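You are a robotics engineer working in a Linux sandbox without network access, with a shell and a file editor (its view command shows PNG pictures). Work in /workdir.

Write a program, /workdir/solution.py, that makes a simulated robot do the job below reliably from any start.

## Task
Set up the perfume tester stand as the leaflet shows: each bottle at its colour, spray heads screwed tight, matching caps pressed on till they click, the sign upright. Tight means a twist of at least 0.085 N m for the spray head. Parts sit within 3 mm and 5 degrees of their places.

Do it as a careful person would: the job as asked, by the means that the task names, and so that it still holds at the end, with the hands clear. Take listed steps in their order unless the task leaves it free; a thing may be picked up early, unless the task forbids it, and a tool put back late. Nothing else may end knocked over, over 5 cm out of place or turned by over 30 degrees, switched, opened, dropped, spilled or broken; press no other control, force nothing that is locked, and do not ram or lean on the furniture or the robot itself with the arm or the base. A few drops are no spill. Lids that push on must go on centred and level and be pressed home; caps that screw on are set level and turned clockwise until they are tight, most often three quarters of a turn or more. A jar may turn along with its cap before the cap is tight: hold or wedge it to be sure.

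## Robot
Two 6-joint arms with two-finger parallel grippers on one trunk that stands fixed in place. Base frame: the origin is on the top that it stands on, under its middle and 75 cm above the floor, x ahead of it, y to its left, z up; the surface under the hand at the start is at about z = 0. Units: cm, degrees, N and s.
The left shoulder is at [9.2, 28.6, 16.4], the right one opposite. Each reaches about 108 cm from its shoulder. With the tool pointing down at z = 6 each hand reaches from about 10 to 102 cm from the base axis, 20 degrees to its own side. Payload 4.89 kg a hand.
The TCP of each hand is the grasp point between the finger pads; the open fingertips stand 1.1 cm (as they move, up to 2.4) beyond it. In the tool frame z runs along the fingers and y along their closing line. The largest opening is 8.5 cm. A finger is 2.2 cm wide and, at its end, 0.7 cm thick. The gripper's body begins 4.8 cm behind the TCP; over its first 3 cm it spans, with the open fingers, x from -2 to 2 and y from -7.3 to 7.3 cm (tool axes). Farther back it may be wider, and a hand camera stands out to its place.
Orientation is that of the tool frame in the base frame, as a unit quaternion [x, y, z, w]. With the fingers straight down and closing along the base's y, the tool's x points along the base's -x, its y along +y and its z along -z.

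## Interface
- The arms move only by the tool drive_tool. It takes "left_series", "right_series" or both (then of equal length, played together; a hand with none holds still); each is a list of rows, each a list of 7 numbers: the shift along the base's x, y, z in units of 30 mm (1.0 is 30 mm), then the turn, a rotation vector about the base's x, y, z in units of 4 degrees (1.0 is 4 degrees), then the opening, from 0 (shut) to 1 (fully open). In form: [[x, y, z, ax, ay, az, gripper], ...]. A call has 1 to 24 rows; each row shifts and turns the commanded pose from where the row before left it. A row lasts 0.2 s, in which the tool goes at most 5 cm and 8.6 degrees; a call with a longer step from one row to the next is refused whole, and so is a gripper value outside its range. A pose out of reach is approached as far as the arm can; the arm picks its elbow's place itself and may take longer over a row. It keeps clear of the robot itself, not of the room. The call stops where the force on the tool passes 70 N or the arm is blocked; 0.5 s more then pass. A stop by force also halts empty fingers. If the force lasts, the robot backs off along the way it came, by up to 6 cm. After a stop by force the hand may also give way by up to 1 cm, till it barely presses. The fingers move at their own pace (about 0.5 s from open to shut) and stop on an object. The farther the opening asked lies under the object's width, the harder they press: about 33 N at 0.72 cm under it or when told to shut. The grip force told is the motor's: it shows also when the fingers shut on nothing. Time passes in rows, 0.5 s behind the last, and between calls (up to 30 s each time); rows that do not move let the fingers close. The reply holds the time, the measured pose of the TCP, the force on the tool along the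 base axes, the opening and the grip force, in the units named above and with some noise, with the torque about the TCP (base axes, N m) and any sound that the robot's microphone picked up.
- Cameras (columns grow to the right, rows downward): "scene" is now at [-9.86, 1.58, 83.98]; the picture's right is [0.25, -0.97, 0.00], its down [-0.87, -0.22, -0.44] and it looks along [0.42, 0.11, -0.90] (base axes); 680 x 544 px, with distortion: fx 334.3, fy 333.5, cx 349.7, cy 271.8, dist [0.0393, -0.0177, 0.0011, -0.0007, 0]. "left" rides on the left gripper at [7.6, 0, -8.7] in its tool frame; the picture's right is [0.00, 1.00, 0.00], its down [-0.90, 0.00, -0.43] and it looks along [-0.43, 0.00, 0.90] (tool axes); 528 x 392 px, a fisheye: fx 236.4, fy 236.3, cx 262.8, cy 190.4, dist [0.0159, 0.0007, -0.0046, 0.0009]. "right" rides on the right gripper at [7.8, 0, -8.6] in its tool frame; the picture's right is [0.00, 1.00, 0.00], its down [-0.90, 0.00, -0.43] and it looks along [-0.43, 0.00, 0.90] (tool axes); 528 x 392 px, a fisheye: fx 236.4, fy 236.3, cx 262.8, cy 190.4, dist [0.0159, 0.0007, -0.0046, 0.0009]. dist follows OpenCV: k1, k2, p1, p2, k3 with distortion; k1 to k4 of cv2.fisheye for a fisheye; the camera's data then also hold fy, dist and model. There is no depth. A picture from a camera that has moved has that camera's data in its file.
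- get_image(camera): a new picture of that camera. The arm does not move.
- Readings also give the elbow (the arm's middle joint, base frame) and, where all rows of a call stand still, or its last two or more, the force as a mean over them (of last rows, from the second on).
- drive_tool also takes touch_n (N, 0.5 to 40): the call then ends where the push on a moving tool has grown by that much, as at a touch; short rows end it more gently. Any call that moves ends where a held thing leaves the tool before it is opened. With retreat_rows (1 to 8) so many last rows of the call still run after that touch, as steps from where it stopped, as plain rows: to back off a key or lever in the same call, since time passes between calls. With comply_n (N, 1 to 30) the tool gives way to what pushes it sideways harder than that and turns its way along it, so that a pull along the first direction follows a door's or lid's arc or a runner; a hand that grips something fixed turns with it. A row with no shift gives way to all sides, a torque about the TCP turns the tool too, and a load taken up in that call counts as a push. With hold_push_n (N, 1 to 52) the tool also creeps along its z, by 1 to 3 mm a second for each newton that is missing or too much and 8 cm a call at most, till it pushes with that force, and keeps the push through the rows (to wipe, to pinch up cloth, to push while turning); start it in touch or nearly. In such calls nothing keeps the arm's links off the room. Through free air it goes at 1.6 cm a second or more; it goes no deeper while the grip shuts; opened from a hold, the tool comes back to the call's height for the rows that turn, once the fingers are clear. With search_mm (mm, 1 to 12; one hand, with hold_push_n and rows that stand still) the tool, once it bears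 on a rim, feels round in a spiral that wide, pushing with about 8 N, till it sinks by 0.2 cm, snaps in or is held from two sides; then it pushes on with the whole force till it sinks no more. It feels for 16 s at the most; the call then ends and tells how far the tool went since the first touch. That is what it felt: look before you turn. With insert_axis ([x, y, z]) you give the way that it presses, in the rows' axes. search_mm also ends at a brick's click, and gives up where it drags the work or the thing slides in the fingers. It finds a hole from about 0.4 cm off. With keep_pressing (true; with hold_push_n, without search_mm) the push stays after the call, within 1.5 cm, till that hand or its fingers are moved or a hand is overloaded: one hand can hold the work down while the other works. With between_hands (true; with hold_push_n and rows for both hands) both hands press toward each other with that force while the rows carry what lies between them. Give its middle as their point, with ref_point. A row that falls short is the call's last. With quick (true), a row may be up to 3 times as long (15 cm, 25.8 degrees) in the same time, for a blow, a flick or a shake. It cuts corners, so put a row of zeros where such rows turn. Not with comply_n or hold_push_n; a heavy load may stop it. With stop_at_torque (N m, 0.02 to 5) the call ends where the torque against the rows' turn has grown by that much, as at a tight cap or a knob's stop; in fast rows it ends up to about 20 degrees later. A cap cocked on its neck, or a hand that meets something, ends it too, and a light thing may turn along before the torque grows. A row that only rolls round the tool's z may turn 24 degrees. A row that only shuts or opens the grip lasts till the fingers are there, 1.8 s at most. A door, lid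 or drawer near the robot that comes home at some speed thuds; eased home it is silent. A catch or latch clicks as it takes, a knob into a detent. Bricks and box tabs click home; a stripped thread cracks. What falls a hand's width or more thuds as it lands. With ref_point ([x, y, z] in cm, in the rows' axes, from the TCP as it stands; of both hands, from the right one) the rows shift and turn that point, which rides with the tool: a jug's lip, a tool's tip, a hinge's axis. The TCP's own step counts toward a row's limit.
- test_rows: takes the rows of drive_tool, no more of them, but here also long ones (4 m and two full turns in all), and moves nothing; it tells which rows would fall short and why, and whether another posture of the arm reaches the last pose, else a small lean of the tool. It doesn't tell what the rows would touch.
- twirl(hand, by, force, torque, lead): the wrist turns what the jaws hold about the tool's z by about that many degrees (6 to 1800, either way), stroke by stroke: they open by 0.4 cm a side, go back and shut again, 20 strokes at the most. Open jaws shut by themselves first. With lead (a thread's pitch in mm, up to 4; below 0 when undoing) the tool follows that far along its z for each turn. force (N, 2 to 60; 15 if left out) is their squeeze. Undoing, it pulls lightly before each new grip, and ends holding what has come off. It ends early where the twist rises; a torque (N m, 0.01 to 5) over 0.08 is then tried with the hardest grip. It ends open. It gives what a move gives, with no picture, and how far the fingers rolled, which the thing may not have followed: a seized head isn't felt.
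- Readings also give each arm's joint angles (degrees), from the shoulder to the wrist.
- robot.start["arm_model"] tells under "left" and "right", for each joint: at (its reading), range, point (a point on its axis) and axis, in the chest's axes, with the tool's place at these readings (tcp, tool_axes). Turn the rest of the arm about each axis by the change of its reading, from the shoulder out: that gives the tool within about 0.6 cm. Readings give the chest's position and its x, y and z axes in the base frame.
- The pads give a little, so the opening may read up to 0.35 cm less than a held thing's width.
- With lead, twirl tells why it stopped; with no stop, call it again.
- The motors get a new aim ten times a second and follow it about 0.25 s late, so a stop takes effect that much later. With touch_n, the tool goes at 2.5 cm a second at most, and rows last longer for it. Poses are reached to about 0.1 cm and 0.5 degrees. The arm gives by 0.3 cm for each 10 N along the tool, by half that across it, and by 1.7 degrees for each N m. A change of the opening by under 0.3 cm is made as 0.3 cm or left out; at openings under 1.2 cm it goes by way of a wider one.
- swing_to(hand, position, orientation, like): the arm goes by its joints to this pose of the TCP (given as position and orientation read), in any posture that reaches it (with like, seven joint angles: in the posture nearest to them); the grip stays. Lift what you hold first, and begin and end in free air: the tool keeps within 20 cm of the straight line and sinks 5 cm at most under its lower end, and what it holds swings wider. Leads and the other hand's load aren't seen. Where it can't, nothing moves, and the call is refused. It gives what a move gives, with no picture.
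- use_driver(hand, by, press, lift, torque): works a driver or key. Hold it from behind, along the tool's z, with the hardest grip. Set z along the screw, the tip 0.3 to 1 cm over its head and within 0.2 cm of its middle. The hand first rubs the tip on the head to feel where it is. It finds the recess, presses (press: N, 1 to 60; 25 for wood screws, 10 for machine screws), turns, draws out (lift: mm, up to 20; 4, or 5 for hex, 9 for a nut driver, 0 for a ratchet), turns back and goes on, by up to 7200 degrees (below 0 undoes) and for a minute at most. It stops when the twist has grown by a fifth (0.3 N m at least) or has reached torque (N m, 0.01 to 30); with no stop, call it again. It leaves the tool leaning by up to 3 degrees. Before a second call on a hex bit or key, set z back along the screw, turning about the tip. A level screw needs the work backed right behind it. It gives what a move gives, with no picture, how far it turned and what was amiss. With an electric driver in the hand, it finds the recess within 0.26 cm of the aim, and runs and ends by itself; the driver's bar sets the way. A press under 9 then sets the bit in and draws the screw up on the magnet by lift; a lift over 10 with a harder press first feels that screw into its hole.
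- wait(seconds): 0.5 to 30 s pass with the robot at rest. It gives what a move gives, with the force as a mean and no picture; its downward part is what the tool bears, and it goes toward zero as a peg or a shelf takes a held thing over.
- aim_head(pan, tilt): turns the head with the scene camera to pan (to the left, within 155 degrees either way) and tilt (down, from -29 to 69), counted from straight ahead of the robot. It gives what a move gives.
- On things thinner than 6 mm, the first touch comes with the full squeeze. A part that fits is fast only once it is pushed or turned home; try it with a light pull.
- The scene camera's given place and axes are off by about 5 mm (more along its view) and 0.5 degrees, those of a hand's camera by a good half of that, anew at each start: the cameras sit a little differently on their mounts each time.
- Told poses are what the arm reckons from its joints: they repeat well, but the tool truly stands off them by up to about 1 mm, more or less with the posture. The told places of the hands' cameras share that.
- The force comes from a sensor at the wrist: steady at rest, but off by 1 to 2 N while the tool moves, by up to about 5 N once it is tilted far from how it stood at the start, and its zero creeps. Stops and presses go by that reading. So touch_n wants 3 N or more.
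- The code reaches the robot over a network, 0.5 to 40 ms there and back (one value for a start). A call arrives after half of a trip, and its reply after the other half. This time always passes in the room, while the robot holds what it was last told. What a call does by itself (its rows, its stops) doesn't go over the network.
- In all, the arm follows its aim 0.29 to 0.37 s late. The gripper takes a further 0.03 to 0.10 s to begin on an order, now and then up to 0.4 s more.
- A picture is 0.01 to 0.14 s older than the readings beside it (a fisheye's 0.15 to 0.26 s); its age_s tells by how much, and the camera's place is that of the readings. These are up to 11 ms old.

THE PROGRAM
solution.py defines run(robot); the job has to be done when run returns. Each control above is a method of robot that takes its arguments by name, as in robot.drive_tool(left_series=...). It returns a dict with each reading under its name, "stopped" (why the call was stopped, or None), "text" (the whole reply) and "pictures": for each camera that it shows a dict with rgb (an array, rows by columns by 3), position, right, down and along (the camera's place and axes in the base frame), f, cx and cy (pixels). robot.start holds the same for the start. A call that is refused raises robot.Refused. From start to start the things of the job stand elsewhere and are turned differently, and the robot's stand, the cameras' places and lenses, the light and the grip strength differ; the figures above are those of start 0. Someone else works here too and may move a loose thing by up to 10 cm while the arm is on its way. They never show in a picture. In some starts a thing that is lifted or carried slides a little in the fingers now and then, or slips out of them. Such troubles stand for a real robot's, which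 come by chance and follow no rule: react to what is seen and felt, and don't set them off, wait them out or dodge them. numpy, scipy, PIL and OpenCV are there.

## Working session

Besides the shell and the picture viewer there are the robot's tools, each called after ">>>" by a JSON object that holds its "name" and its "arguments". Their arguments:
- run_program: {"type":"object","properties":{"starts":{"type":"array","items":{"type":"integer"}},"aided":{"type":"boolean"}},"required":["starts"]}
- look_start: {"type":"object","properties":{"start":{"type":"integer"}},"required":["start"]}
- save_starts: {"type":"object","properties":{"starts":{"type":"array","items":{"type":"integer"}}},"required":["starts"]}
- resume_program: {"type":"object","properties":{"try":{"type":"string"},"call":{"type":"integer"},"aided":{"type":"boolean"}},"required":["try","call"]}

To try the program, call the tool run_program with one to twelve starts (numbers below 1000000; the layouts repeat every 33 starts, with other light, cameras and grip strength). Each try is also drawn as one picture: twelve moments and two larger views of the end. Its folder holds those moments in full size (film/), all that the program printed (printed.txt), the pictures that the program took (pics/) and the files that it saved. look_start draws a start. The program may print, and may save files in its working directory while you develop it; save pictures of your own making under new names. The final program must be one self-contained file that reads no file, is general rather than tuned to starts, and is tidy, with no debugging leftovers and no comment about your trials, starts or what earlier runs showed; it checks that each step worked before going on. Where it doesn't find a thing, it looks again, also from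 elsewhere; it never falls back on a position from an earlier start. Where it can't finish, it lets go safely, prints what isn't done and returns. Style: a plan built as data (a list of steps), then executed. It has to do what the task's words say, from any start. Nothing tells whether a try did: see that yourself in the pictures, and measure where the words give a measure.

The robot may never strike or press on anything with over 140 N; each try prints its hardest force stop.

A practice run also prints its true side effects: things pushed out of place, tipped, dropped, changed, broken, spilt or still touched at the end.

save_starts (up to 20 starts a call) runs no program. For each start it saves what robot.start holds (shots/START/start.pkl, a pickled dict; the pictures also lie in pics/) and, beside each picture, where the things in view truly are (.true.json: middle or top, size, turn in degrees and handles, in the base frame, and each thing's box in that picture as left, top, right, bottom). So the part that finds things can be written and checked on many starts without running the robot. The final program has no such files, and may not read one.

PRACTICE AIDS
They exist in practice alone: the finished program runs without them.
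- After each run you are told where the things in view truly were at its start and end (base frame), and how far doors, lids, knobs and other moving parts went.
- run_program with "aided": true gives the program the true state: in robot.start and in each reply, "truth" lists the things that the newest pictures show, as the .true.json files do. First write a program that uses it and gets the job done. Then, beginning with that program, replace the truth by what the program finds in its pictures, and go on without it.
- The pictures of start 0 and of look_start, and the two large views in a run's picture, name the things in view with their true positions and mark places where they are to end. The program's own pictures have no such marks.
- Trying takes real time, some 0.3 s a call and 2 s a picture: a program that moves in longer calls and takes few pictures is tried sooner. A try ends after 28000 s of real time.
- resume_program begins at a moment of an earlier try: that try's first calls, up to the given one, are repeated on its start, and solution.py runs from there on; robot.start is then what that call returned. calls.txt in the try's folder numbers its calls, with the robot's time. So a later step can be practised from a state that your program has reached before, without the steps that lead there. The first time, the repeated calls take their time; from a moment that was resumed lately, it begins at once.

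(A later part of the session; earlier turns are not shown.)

>>> {"name": "run_program", "arguments": {"starts": [177,187,191,194,195,199,200,201,203,207,208,212], "aided": true}}

```text
start 177: the program ran to its end; ended at 1016 s after 397 calls; force stops 0; side effects: none; picture: runs/030_start177/film.png
truly, at the start (base frame, cm): tester stand middle [27.5, -10.6, 1.8], turned -51.0 degrees; pink rose tester middle [28.0, 20.4, 4.6], turned -90.0 degrees; yellow lemon tester middle [26.1, 33.1, 4.6], turned -116.0 degrees; blue ocean tester middle [29.7, 10.1, 4.6], turned -65.0 degrees; green mint tester middle [28.0, 27.6, 4.6], turned -90.0 degrees; scent sign middle [40.5, 31.0, 8.3], turned -90.0 degrees; spray head middle [37.1, 40.3, 1.2], turned 94.0 degrees; pink tester cap middle [21.3, 27.6, 2.7], turned -90.0 degrees; spray head middle [34.8, 27.6, 5.0], turned -90.0 degrees; yellow tester cap middle [19.1, 13.1, 2.7], turned 103.0 degrees; spray head middle [34.8, 20.4, 5.0], turned -90.0 degrees; blue tester cap middle [20.6, 42.6, 1.6], turned -177.0 degrees; spray head middle [38.7, 7.5, 1.2], turned -104.0 degrees; green tester cap middle [21.3, 20.4, 2.7], turned -90.0 degrees; tester stand leaflet middle [54.7, 15.5, 13.3], turned -91.0 degrees; tester parts board middle [30.5, 24.0, 2.9], turned -90.0 degrees
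truly, at the end (base frame, cm): tester stand middle [27.5, -10.6, 1.8], turned -51.0 degrees; pink rose tester middle [20.7, -3.9, 5.0], turned -141.0 degrees; yellow lemon tester middle [24.6, -8.8, 5.0], turned -140.0 degrees; blue ocean tester middle [28.7, -13.8, 5.0], turned -142.0 degrees; green mint tester middle [32.7, -18.8, 5.0], turned -141.0 degrees; scent sign middle [31.0, -7.8, 9.1], turned -51.0 degrees; pink tester cap middle [20.7, -3.9, 9.3], turned -154.0 degrees; yellow tester cap middle [24.6, -8.8, 9.3], turned 96.0 degrees; blue tester cap middle [28.7, -13.8, 9.3], turned 21.0 degrees; green tester cap middle [32.7, -18.8, 9.3], turned -115.0 degrees; tester stand leaflet middle [54.7, 15.5, 13.3], turned -91.0 degrees; folded sweatshirt middle [87.4, 28.6, 13.8], turned -101.0 degrees
seat the pink cap: the pink cap isn't where it was
The tester stand is set up.
END t1016/w1441

start 187: the program ran to its end; ended at 1186 s after 495 calls; force stops 0; side effects: none; picture: runs/030_start187/film.png
truly, at the start (base frame, cm): tester stand middle [31.5, -9.7, 1.8], turned -86.0 degrees; pink rose tester middle [28.0, 20.4, 4.6], turned -90.0 degrees; yellow lemon tester middle [28.0, 34.8, 4.6], turned -90.0 degrees; blue ocean tester middle [28.3, 10.4, 4.6], turned -30.0 degrees; green mint tester middle [28.0, 27.6, 4.6], turned -90.0 degrees; scent sign middle [40.5, 31.0, 8.3], turned -90.0 degrees; spray head middle [34.8, 34.8, 5.0], turned -90.0 degrees; pink tester cap middle [21.3, 27.6, 2.7], turned -90.0 degrees; spray head middle [34.8, 27.6, 5.0], turned -90.0 degrees; yellow tester cap middle [21.3, 13.2, 2.7], turned -90.0 degrees; spray head middle [38.6, 19.7, 2.0], turned -159.0 degrees; blue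 tester cap middle [21.3, 34.8, 2.7], turned -90.0 degrees; spray head middle [38.8, 10.2, 2.0], turned -156.0 degrees; green tester cap middle [21.4, 18.7, 2.7], turned 1.0 degrees; tester stand leaflet middle [55.2, 17.2, 13.3], turned -90.0 degrees; perfume bottle trigger middle [66.2, -13.8, 2.9], turned to -0.0 degrees (shut 0.0, open 16.0)
truly, at the end (base frame, cm): tester stand middle [31.5, -9.7, 1.8], turned -86.0 degrees; pink rose tester middle [29.7, -0.2, 5.0], turned -177.0 degrees; yellow lemon tester middle [30.1, -6.6, 5.0], turned -175.0 degrees; blue ocean tester middle [30.4, -13.0, 5.0], turned -85.0 degrees; green mint tester middle [30.8, -19.3, 5.0], turned -177.0 degrees; scent sign middle [41.6, 31.0, 8.3], turned -90.0 degrees; spray head middle [29.7, -0.2, 6.7], turned -138.0 degrees; pink tester cap middle [21.3, 27.6, 2.7], turned -90.0 degrees; spray head middle [30.1, -6.6, 6.6], turned -131.0 degrees; yellow tester cap middle [21.3, 13.2, 2.7], turned -90.0 degrees; spray head middle [15.9, -18.9, 1.2], turned 180.0 degrees; blue tester cap middle [21.3, 34.8, 2.7], turned -90.0 degrees; spray head middle [30.4, -13.0, 6.6], turned -125.0 degrees; green tester cap middle [21.4, 18.7, 2.7], turned 1.0 degrees; tester stand leaflet middle [55.2, 17.2, 13.3], turned -90.0 degrees; folded sweatshirt middle [87.4, 28.6, 13.8], turned -101.0 degrees
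truly, parts that move: perfume bottle trigger turns from 0 (shut) to 16 (open) degrees: -0 at the start, -0 to -0 on the way, -0 at the end
seat the blue bottle: the blue bottle slipped out of the fingers
seat the green spray head: the left hand has no clear way
seat the green spray head: the left hand has no clear way
seat the green spray head: the left hand has no clear way
seat the green spray head: the left hand has no clear way
seat the green spray head: the left hand has no clear way
seat the green spray head: the left hand has no clear way
Not done: seat the green spray head, tighten the green spray head, seat the pink cap, press the pink cap, seat the yellow cap, press the yellow cap, seat the blue cap, press the blue cap, seat the green cap, press the green cap, seat the sign, straighten the sign, check
END t1186/w1675

start 191: the program ran to its end; ended at 1059 s after 452 calls; force stops 0; side effects: none; picture: runs/030_start191/film.png
truly, at the start (base frame, cm): tester stand middle [27.0, -8.0, 1.8], turned -90.0 degrees; pink rose tester middle [28.0, 20.4, 4.6], turned -90.0 degrees; yellow lemon tester middle [28.0, 34.8, 4.6], turned -90.0 degrees; blue ocean tester middle [28.0, 13.2, 4.6], turned -90.0 degrees; green mint tester middle [28.0, 27.6, 4.6], turned -90.0 degrees; scent sign middle [40.5, 31.0, 8.3], turned -90.0 degrees; spray head middle [36.9, 41.1, 1.2], turned 82.0 degrees; pink tester cap middle [21.0, 25.7, 2.7], turned -166.0 degrees; spray head middle [34.8, 27.6, 5.0], turned -90.0 degrees; yellow tester cap middle [20.6, 10.6, 2.7], turned 103.0 degrees; spray head middle [32.3, 21.9, 2.0], turned -12.0 degrees; blue tester cap middle [21.3, 34.8, 2.7], turned -90.0 degrees; spray head middle [37.5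, 3.0, 1.2], turned 91.0 degrees; green tester cap middle [21.7, 19.4, 2.7], turned -166.0 degrees; tester stand leaflet middle [54.7, 17.2, 13.3], turned -89.0 degrees; folded sweatshirt middle [87.4, 28.6, 13.8], turned -101.0 degrees
truly, at the end (base frame, cm): tester stand middle [27.0, -8.0, 1.8], turned -90.0 degrees; pink rose tester middle [25.8, 1.6, 5.0], turned -178.0 degrees; yellow lemon tester middle [25.8, -4.8, 5.0], turned -178.0 degrees; blue ocean tester middle [25.8, -11.2, 5.0], turned -178.0 degrees; green mint tester middle [25.8, -17.6, 5.0], turned -180.0 degrees; scent sign middle [40.5, 31.0, 8.3], turned -90.0 degrees; spray head middle [25.8, -11.2, 6.6], turned -25.0 degrees; pink tester cap middle [21.0, 25.7, 2.7], turned -166.0 degrees; spray head middle [25.8, 1.6, 6.6], turned -127.0 degrees; yellow tester cap middle [20.6, 10.6, 2.7], turned 103.0 degrees; spray head middle [42.0, -12.9, 1.2], turned -135.0 degrees; blue tester cap middle [21.3, 34.8, 2.7], turned -90.0 degrees; spray head middle [25.8, -4.8, 6.6], turned -27.0 degrees; green tester cap middle [21.7, 19.4, 2.7], turned -166.0 degrees; tester stand leaflet middle [54.7, 17.2, 13.3], turned -89.0 degrees; folded sweatshirt middle [87.4, 28.6, 13.8], turned -101.0 degrees
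truly, parts that move: perfume bottle trigger turns from 0 (shut) to 16 (open) degrees: -0 at the start, -0 to -0 on the way, -0 at the end
seat the green spray head: the left hand has no clear way
seat the green spray head: the left hand has no clear way
seat the green spray head: the left hand has no clear way
seat the green spray head: the left hand has no clear way
seat the green spray head: the left hand has no clear way
seat the green spray head: the left hand has no clear way
Not done: seat the green spray head, tighten the green spray head, seat the pink cap, press the pink cap, seat the yellow cap, press the yellow cap, seat the blue cap, press the blue cap, seat the green cap, press the green cap, seat the sign, straighten the sign, check
END t1059/w1519

start 194: the program ran to its end; ended at 922 s after 348 calls; force stops 0; side effects: none; picture: runs/030_start194/film.png
truly, at the start (base frame, cm): tester stand middle [26.4, -10.9, 1.8], turned -159.0 degrees; pink rose tester middle [28.0, 20.4, 4.6], turned -90.0 degrees; yellow lemon tester middle [25.9, 41.2, 4.1], turned -54.0 degrees; blue ocean tester middle [28.0, 13.2, 4.6], turned -90.0 degrees; green mint tester middle [28.0, 27.6, 4.6], turned -90.0 degrees; scent sign middle [40.5, 31.0, 8.3], turned -90.0 degrees; spray head middle [34.8, 34.8, 5.0], turned -90.0 degrees; pink tester cap middle [22.8, 28.4, 2.7], turned 89.0 degrees; spray head middle [34.8, 27.6, 5.0], turned -90.0 degrees; yellow tester cap middle [21.5, 10.2, 2.7], turned -71.0 degrees; spray head middle [34.8, 20.4, 5.0], turned -90.0 degrees; blue tester cap middle [21.3, 34.8, 2.7], turned -90.0 degrees; spray head middle [31.2, 5.5, 1.2], turned 45.0 degrees; green tester cap middle [21.3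, 20.4, 2.7], turned -90.0 degrees; tester stand leaflet middle [54.7, 16.0, 13.3], turned -91.0 degrees; tester parts board middle [30.5, 24.0, 2.9], turned -90.0 degrees
truly, at the end (base frame, cm): tester stand middle [26.4, -10.9, 1.8], turned -159.0 degrees; pink rose tester middle [34.9, -6.3, 5.0], turned -158.0 degrees; yellow lemon tester middle [29.0, -8.6, 5.0], turned -68.0 degrees; blue ocean tester middle [23.0, -10.9, 5.0], turned -159.0 degrees; green mint tester middle [17.1, -13.3, 5.0], turned -158.0 degrees; scent sign middle [28.1, -15.3, 9.1], turned -159.0 degrees; pink tester cap middle [34.9, -6.3, 9.3], turned 50.0 degrees; yellow tester cap middle [29.0, -8.6, 9.3], turned -75.0 degrees; blue tester cap middle [23.0, -10.9, 9.3], turned 65.0 degrees; green tester cap middle [17.1, -13.3, 9.3], turned -134.0 degrees; tester stand leaflet middle [54.7, 16.0, 13.3], turned -91.0 degrees; folded sweatshirt middle [87.4, 28.6, 13.8], turned -101.0 degrees
truly, parts that move: perfume bottle trigger turns from 0 (shut) to 16 (open) degrees: -0 at the start, -0 to -0 on the way, -0 at the end
The tester stand is set up.
END t922/w1298

start 195: the program ran to its end; ended at 989 s after 345 calls; force stops 0; side effects: none; picture: runs/030_start195/film.png
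truly, at the start (base frame, cm): tester stand middle [30.2, -6.9, 1.8], turned -100.0 degrees; pink rose tester middle [27.7, 18.9, 4.6], turned 62.0 degrees; yellow lemon tester middle [28.6, 33.3, 4.6], turned -140.0 degrees; blue ocean tester middle [28.0, 13.2, 4.6], turned -90.0 degrees; green mint tester middle [27.7, 25.8, 4.6], turned -92.0 degrees; scent sign middle [40.5, 31.0, 8.3], turned -90.0 degrees; spray head middle [30.5, 42.1, 1.2], turned -65.0 degrees; pink tester cap middle [21.3, 27.6, 2.7], turned -90.0 degrees; spray head middle [34.8, 27.6, 5.0], turned -90.0 degrees; yellow tester cap middle [19.1, 13.9, 2.7], turned 147.0 degrees; spray head middle [34.8, 20.4, 5.0], turned -90.0 degrees; blue tester cap middle [22.4, 34.0, 2.7], turned 111.0 degrees; spray head middle [38.3, 15.7, 2.0], turned -10.0 degrees; green tester cap middle [19.5, 22.3, 2.7], turned 142.0 degrees; perfume bottle trigger middle [66.2, -13.8, 2.9], turned to -0.0 degrees (shut 0.0, open 16.0); perfume spray bottle middle [62.9, -20.7, 2.9], turned 173.0 degrees
truly, at the end (base frame, cm): tester stand middle [30.2, -6.9, 1.8], turned -100.0 degrees; pink rose tester middle [30.7, 2.8, 5.0], turned -9.0 degrees; yellow lemon tester middle [29.6, -3.5, 5.0], turned 81.0 degrees; blue ocean tester middle [28.5, -9.8, 5.0], turned 170.0 degrees; green mint tester middle [27.3, -16.2, 5.0], turned 170.0 degrees; scent sign middle [34.7, -7.7, 9.1], turned -100.0 degrees; pink tester cap middle [30.7, 2.8, 9.3], turned -60.0 degrees; yellow tester cap middle [29.6, -3.5, 9.3], turned 140.0 degrees; blue tester cap middle [28.5, -9.8, 9.3], turned 102.0 degrees; green tester cap middle [27.3, -16.2, 9.3], turned 107.0 degrees; tester stand leaflet middle [55.3, 18.5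, 13.3], turned -93.0 degrees; folded sweatshirt middle [87.4, 28.6, 13.8], turned -101.0 degrees
truly, parts that move: perfume bottle trigger turns from 0 (shut) to 16 (open) degrees: -0 at the start, -0 to -0 on the way, -0 at the end
The tester stand is set up.
END t989/w1448

start 199: the program ran to its end; ended at 988 s after 367 calls; force stops 0; side effects: none; picture: runs/030_start199/film.png
truly, at the start (base frame, cm): tester stand middle [29.1, -10.3, 1.8], turned -105.0 degrees; pink rose tester middle [28.0, 20.4, 4.6], turned -90.0 degrees; yellow lemon tester middle [29.2, 44.1, 1.8], turned -87.0 degrees; blue ocean tester middle [31.4, 12.3, 4.6], turned 12.0 degrees; green mint tester middle [29.4, 26.0, 4.6], turned 65.0 degrees; scent sign middle [40.6, 31.0, 8.3], turned -90.0 degrees; spray head middle [34.0, 38.4, 4.8], turned -101.0 degrees; pink tester cap middle [21.5, 26.4, 2.7], turned 81.0 degrees; spray head middle [34.8, 27.6, 5.0], turned -90.0 degrees; yellow tester cap middle [20.2, 6.1, 1.6], turned -171.0 degrees; spray head middle [34.8, 20.4, 5.0], turned -90.0 degrees; blue tester cap middle [22.8, 38.4, 2.7], turned -180.0 degrees; spray head middle [37.3, 10.8, 2.0], turned 147.0 degrees; green tester cap middle [19.8, 19.2, 2.7], turned 57.0 degrees; perfume bottle trigger middle [66.2, -13.8, 2.9], turned to -0.0 degrees (shut 0.0, open 16.0); tester stand leaflet middle [55.3, 16.0, 13.3], turned -89.0 degrees
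truly, at the end (base frame, cm): tester stand middle [29.1, -10.3, 1.8], turned -105.0 degrees; pink rose tester middle [30.4, -0.7, 5.0], turned -15.0 degrees; yellow lemon tester middle [28.8, -6.9, 5.0], turned 165.0 degrees; blue ocean tester middle [27.1, -13.1, 5.0], turned -103.0 degrees; green mint tester middle [25.5, -19.3, 5.0], turned -13.0 degrees; scent sign middle [33.5, -11.4, 9.1], turned -105.0 degrees; pink tester cap middle [30.4, -0.7, 9.3], turned 53.0 degrees; yellow tester cap middle [28.8, -6.9, 9.3], turned -113.0 degrees; blue tester cap middle [27.1, -13.1, 9.3], turned -43.0 degrees; green tester cap middle [25.5, -19.3, 9.3], turned 28.0 degrees; tester stand leaflet middle [55.3, 16.0, 13.3], turned -89.0 degrees; folded sweatshirt middle [87.4, 28.6, 13.8], turned -101.0 degrees
truly, parts that move: perfume bottle trigger turns from 0 (shut) to 16 (open) degrees: -0 at the start, -0 to -0 on the way, -0 at the end
The tester stand is set up.
END t988/w1409

start 200: the program ran to its end; ended at 1184 s after 438 calls; force stops 0; side effects: none; picture: runs/030_start200/film.png
truly, at the start (base frame, cm): tester stand middle [30.4, -9.5, 1.8], turned -95.0 degrees; pink rose tester middle [26.6, 20.6, 4.6], turned -84.0 degrees; yellow lemon tester middle [26.2, 44.9, 1.8], turned -164.0 degrees; blue ocean tester middle [28.0, 13.2, 4.6], turned -90.0 degrees; green mint tester middle [31.0, 31.0, 4.6], turned -145.0 degrees; scent sign middle [40.6, 31.0, 8.3], turned -90.0 degrees; spray head middle [34.2, 44.5, 1.2], turned -24.0 degrees; pink tester cap middle [21.8, 31.4, 2.7], turned -94.0 degrees; spray head middle [31.6, 25.2, 2.0], turned -6.0 degrees; yellow tester cap middle [21.3, 13.2, 2.7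], turned -90.0 degrees; spray head middle [34.8, 20.4, 5.0], turned -90.0 degrees; blue tester cap middle [21.1, 42.9, 1.6], turned 18.0 degrees; spray head middle [37.6, 14.7, 2.0], turned 5.0 degrees; green tester cap middle [21.3, 20.4, 2.7], turned -90.0 degrees; tester stand leaflet middle [56.2, 22.1, 13.3], turned -92.0 degrees; perfume bottle trigger middle [66.2, -13.8, 2.9], turned to -0.0 degrees (shut 0.0, open 16.0)
truly, at the end (base frame, cm): tester stand middle [30.4, -9.5, 1.8], turned -95.0 degrees; pink rose tester middle [30.0, 0.2, 5.0], turned -93.0 degrees; yellow lemon tester middle [29.5, -6.2, 5.0], turned -94.0 degrees; blue ocean tester middle [28.9, -12.6, 5.0], turned 175.0 degrees; green mint tester middle [28.4, -19.0, 5.0], turned 86.0 degrees; scent sign middle [34.9, -9.9, 9.1], turned -95.0 degrees; pink tester cap middle [30.0, 0.2, 9.3], turned -112.0 degrees; yellow tester cap middle [29.5, -6.2, 9.3], turned -107.0 degrees; blue tester cap middle [28.9, -12.6, 9.3], turned -148.0 degrees; green tester cap middle [28.4, -19.0, 9.3], turned -130.0 degrees; tester stand leaflet middle [56.2, 22.1, 13.3], turned -92.0 degrees; folded sweatshirt middle [87.4, 28.6, 13.8], turned -101.0 degrees
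truly, parts that move: perfume bottle trigger turns from 0 (shut) to 16 (open) degrees: -0 at the start, -0 to -0 on the way, -0 at the end
The tester stand is set up.
END t1184/w1653

start 201: the program ran to its end; ended at 983 s after 381 calls; force stops 0; side effects: none; picture: runs/030_start201/film.png
truly, at the start (base frame, cm): tester stand middle [29.3, -9.6, 1.8], turned -55.0 degrees; pink rose tester middle [28.0, 20.4, 4.6], turned -90.0 degrees; yellow lemon tester middle [28.0, 34.8, 4.6], turned -90.0 degrees; blue ocean tester middle [28.0, 13.2, 4.6], turned -90.0 degrees; green mint tester middle [30.0, 28.8, 4.6], turned 28.0 degrees; scent sign middle [40.5, 31.0, 8.3], turned -90.0 degrees; spray head middle [34.5, 41.2, 1.1], turned -37.0 degrees; pink tester cap middle [21.3, 27.6, 2.7], turned -90.0 degrees; spray head middle [34.8, 27.6, 5.0], turned -90.0 degrees; yellow tester cap middle [21.3, 13.2, 2.7], turned -90.0 degrees; spray head middle [37.7, 18.3, 2.0], turned 169.0 degrees; blue tester cap middle [25.3, 40.1, 1.9], turned -107.0 degrees; spray head middle [38.2, 13.5, 2.0], turned 169.0 degrees; green tester cap middle [20.2, 21.8, 2.7], turned 162.0 degrees; perfume bottle trigger middle [66.2, -13.8, 2.9], turned to -0.0 degrees (shut 0.0, open 16.0); tester stand leaflet middle [56.0, 15.0, 13.3], turned -90.0 degrees
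truly, at the end (base frame, cm): tester stand middle [29.3, -9.6, 1.8], turned -55.0 degrees; pink rose tester middle [22.9, -2.4, 5.0], turned -144.0 degrees; yellow lemon tester middle [26.5, -7.6, 5.0], turned -54.0 degrees; blue ocean tester middle [30.2, -12.9, 5.0], turned -144.0 degrees; green mint tester middle [33.8, -18.2, 5.0], turned -55.0 degrees; scent sign middle [33.2, -6.9, 9.1], turned -55.0 degrees; pink tester cap middle [22.9, -2.4, 9.3], turned -104.0 degrees; yellow tester cap middle [26.5, -7.6, 9.3], turned -108.0 degrees; blue tester cap middle [30.2, -12.9, 9.3], turned -169.0 degrees; green tester cap middle [33.8, -18.2, 9.3], turned 127.0 degrees; tester stand leaflet middle [56.0, 15.0, 13.3], turned -90.0 degrees; folded sweatshirt middle [87.4, 28.6, 13.8], turned -101.0 degrees
truly, parts that move: perfume bottle trigger turns from 0 (shut) to 16 (open) degrees: -0 at the start, -0 to -0 on the way, -0 at the end
The tester stand is set up.
END t983/w1370

start 203: the program ran to its end; ended at 949 s after 368 calls; force stops 0; side effects: none; picture: runs/030_start203/film.png
truly, at the start (base frame, cm): tester stand middle [25.9, -12.2, 1.8], turned 33.0 degrees; pink rose tester middle [28.0, 20.4, 4.6], turned -90.0 degrees; yellow lemon tester middle [28.0, 34.8, 4.6], turned -90.0 degrees; blue ocean tester middle [28.0, 13.2, 4.6], turned -90.0 degrees; green mint tester middle [28.0, 27.6, 4.6], turned -90.0 degrees; scent sign middle [40.5, 31.0, 8.3], turned -90.0 degrees; spray head middle [34.8, 34.8, 5.0], turned -90.0 degrees; pink tester cap middle [21.3, 27.6, 2.7], turned -90.0 degrees; spray head middle [34.8, 27.6, 5.0], turned -90.0 degrees; yellow tester cap middle [22.4, 6.2, 1.6],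 turned 7.0 degrees; spray head middle [31.3, 22.8, 2.0], turned 5.0 degrees; blue tester cap middle [21.5, 36.8, 2.7], turned -1.0 degrees; spray head middle [37.7, 8.3, 1.2], turned -5.0 degrees; green tester cap middle [19.5, 20.7, 2.7], turned -148.0 degrees; perfume spray bottle middle [62.9, -20.7, 2.9], turned 173.0 degrees; perfume bottle trigger middle [66.2, -13.8, 2.9], turned to -0.0 degrees (shut 0.0, open 16.0)
truly, at the end (base frame, cm): tester stand middle [25.9, -12.2, 1.8], turned 33.0 degrees; pink rose tester middle [18.5, -18.4, 5.0], turned -147.0 degrees; yellow lemon tester middle [23.8, -14.9, 5.0], turned -147.0 degrees; blue ocean tester middle [29.2, -11.5, 5.0], turned -146.0 degrees; green mint tester middle [34.7, -8.0, 5.0], turned -147.0 degrees; scent sign middle [23.6, -8.5, 9.1], turned 33.0 degrees; pink tester cap middle [18.5, -18.4, 9.3], turned -140.0 degrees; yellow tester cap middle [23.8, -14.9, 9.3], turned 119.0 degrees; blue tester cap middle [29.3, -11.5, 9.4], turned -55.0 degrees; green tester cap middle [34.7, -8.0, 9.3], turned -168.0 degrees; tester stand leaflet middle [54.8, 16.5, 13.3], turned -90.0 degrees; folded sweatshirt middle [87.4, 28.6, 13.8], turned -101.0 degrees
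truly, parts that move: perfume bottle trigger turns from 0 (shut) to 16 (open) degrees: -0 at the start, -0 to -0 on the way, -0 at the end
The tester stand is set up.
END t949/w1344

start 207: the program ran to its end; ended at 1057 s after 385 calls; force stops 0; side effects: none; picture: runs/030_start207/film.png
truly, at the start (base frame, cm): tester stand middle [28.5, -13.4, 1.8], turned -163.0 degrees; pink rose tester middle [28.0, 20.4, 4.6], turned -90.0 degrees; yellow lemon tester middle [27.2, 33.3, 4.6], turned -173.0 degrees; blue ocean tester middle [29.1, 13.9, 4.6], turned -47.0 degrees; green mint tester middle [28.0, 27.6, 4.6], turned -90.0 degrees; scent sign middle [40.5, 31.0, 8.3], turned -90.0 degrees; spray head middle [37.8, 35.9, 2.0], turned -2.0 degrees; pink tester cap middle [21.6, 26.1, 2.7], turned 72.0 degrees; spray head middle [38.5, 25.4, 2.0], turned -175.0 degrees; yellow tester cap middle [18.9, 11.7, 2.7], turned -62.0 degrees; spray head middle [34.8, 20.4, 5.0], turned -90.0 degrees; blue tester cap middle [21.3, 34.8, 2.7], turned -90.0 degrees; spray head middle [34.9, 7.9, 1.2], turned 72.0 degrees; green tester cap middle [21.3, 20.4, 2.7], turned -90.0 degrees; perfume bottle trigger middle [66.2, -13.8, 2.9], turned to -0.0 degrees (shut 0.0, open 16.0); perfume spray bottle middle [62.9, -20.7, 2.9], turned 173.0 degrees
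truly, at the end (base frame, cm): tester stand middle [28.5, -13.4, 1.8], turned -163.0 degrees; pink rose tester middle [37.3, -9.4, 5.0], turned -72.0 degrees; yellow lemon tester middle [31.2, -11.3, 5.0], turned -72.0 degrees; blue ocean tester middle [25.1, -13.2, 5.0], turned -72.0 degrees; green mint tester middle [19.0, -15.0, 5.0], turned -162.0 degrees; scent sign middle [29.8, -17.7, 9.1], turned -163.0 degrees; pink tester cap middle [37.3, -9.4, 9.3], turned 33.0 degrees; yellow tester cap middle [31.2, -11.3, 9.3], turned -74.0 degrees; blue tester cap middle [25.1, -13.2, 9.3], turned 61.0 degrees; green tester cap middle [19.0, -15.0, 9.3], turned -121.0 degrees; tester stand leaflet middle [55.2, 20.6, 13.3], turned -90.0 degrees; folded sweatshirt middle [87.4, 28.6, 13.8], turned -101.0 degrees
truly, parts that move: perfume bottle trigger turns from 0 (shut) to 16 (open) degrees: -0 at the start, -0 to -0 on the way, -0 at the end
seat the pink cap: the pink cap isn't where it was
The tester stand is set up.
END t1057/w1456

start 208: the program ran to its end; ended at 1145 s after 445 calls; force stops 0; side effects: none; picture: runs/030_start208/film.png
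truly, at the start (base frame, cm): tester stand middle [28.9, -6.9, 1.8], turned -82.0 degrees; pink rose tester middle [29.8, 22.0, 4.6], turned 5.0 degrees; yellow lemon tester middle [29.6, 45.0, 1.8], turned 16.0 degrees; blue ocean tester middle [28.0, 13.2, 4.6], turned -90.0 degrees; green mint tester middle [28.0, 27.6, 4.6], turned -90.0 degrees; scent sign middle [40.5, 31.0, 8.3], turned -90.0 degrees; spray head middle [38.1, 44.0, 1.2], turned 10.0 degrees; pink tester cap middle [21.3, 27.6, 2.7], turned -90.0 degrees; spray head middle [34.8, 27.6, 5.0], turned -90.0 degrees; yellow tester cap middle [21.3, 13.2, 2.7], turned -90.0 degrees; spray head middle [37.2, 19.3, 2.0], turned 171.0 degrees; blue tester cap middle [24.7, 42.1, 1.6], turned -173.0 degrees; spray head middle [32.4, 14.2, 2.0], turned -9.0 degrees; green tester cap middle [24.6, 21.3, 2.7], turned 167.0 degrees; tester stand leaflet middle [55.1, 16.6, 13.3], turned -92.0 degrees; tester parts board middle [30.5, 24.0, 2.9], turned -90.0 degrees
truly, at the end (base frame, cm): tester stand middle [28.9, -6.9, 1.8], turned -82.0 degrees; pink rose tester middle [26.3, 2.4, 5.0], turned 8.0 degrees; yellow lemon tester middle [27.2, -3.9, 5.0], turned 98.0 degrees; blue ocean tester middle [28.2, -10.3, 5.0], turned -171.0 degrees; green mint tester middle [29.1, -16.6, 5.0], turned -170.0 degrees; scent sign middle [33.5, -6.3, 9.1], turned -82.0 degrees; pink tester cap middle [26.3, 2.4, 9.3], turned -140.0 degrees; yellow tester cap middle [27.2, -3.9, 9.3], turned -109.0 degrees; blue tester cap middle [28.2, -10.3, 9.3], turned 108.0 degrees; green tester cap middle [29.1, -16.6, 9.3], turned 131.0 degrees; tester stand leaflet middle [55.1, 16.6, 13.3], turned -92.0 degrees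; folded sweatshirt middle [87.4, 28.6, 13.8], turned -101.0 degrees
truly, parts that move: perfume bottle trigger turns from 0 (shut) to 16 (open) degrees: -0 at the start, -0 to -0 on the way, -0 at the end
The tester stand is set up.
END t1144/w1544

start 212: the program ran to its end; ended at 1141 s after 443 calls; force stops 0; side effects: none; picture: runs/030_start212/film.png
truly, at the start (base frame, cm): tester stand middle [25.9, -9.4, 1.8], turned 47.0 degrees; pink rose tester middle [28.0, 20.4, 4.6], turned -90.0 degrees; yellow lemon tester middle [28.0, 34.8, 4.6], turned -90.0 degrees; blue ocean tester middle [29.3, 13.9, 4.6], turned 135.0 degrees; green mint tester middle [28.0, 27.6, 4.6], turned -90.0 degrees; scent sign middle [40.5, 31.0, 8.3], turned -90.0 degrees; spray head middle [37.4, 36.9, 2.0], turned 1.0 degrees; pink tester cap middle [21.3, 27.6, 2.7], turned -90.0 degrees; spray head middle [34.8, 27.6, 5.0], turned -90.0 degrees; yellow tester cap middle [19.4, 6.2, 1.6], turned -5.0 degrees; spray head middle [38.4, 19.0, 2.0], turned 162.0 degrees; blue tester cap middle [21.3, 34.8, 2.7], turned -90.0 degrees; spray head middle [38.1, 2.7, 1.2], turned 92.0 degrees; green tester cap middle [20.4, 19.8, 2.7], turned -88.0 degrees; tester stand leaflet middle [55.4, 22.9, 13.3], turned -90.0 degrees; perfume bottle trigger middle [66.2, -13.8, 2.9], turned to -0.0 degrees (shut 0.0, open 16.0)
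truly, at the end (base frame, cm): tester stand middle [25.9, -9.4, 1.8], turned 47.0 degrees; pink rose tester middle [20.2, -17.2, 5.0], turned -42.0 degrees; yellow lemon tester middle [24.6, -12.5, 5.0], turned -132.0 degrees; blue ocean tester middle [28.9, -7.9, 5.0], turned 138.0 degrees; green mint tester middle [33.3, -3.2, 5.0], turned -132.0 degrees; scent sign middle [22.7, -6.5, 9.1], turned 47.0 degrees; pink tester cap middle [20.2, -17.2, 9.3], turned -144.0 degrees; yellow tester cap middle [24.6, -12.5, 9.3], turned 93.0 degrees; blue tester cap middle [28.9, -7.9, 9.3], turned -149.0 degrees; green tester cap middle [33.3, -3.2, 9.3], turned -111.0 degrees; tester stand leaflet middle [55.4, 22.9, 13.3], turned -90.0 degrees
truly, parts that move: perfume bottle trigger turns from 0 (shut) to 16 (open) degrees: -0 at the start, -0 to -0 on the way, -0 at the end
seat the blue bottle: the blue bottle slipped out of the fingers
seat the blue cap: the blue cap isn't where it was
The tester stand is set up.
END t1141/w1541
```

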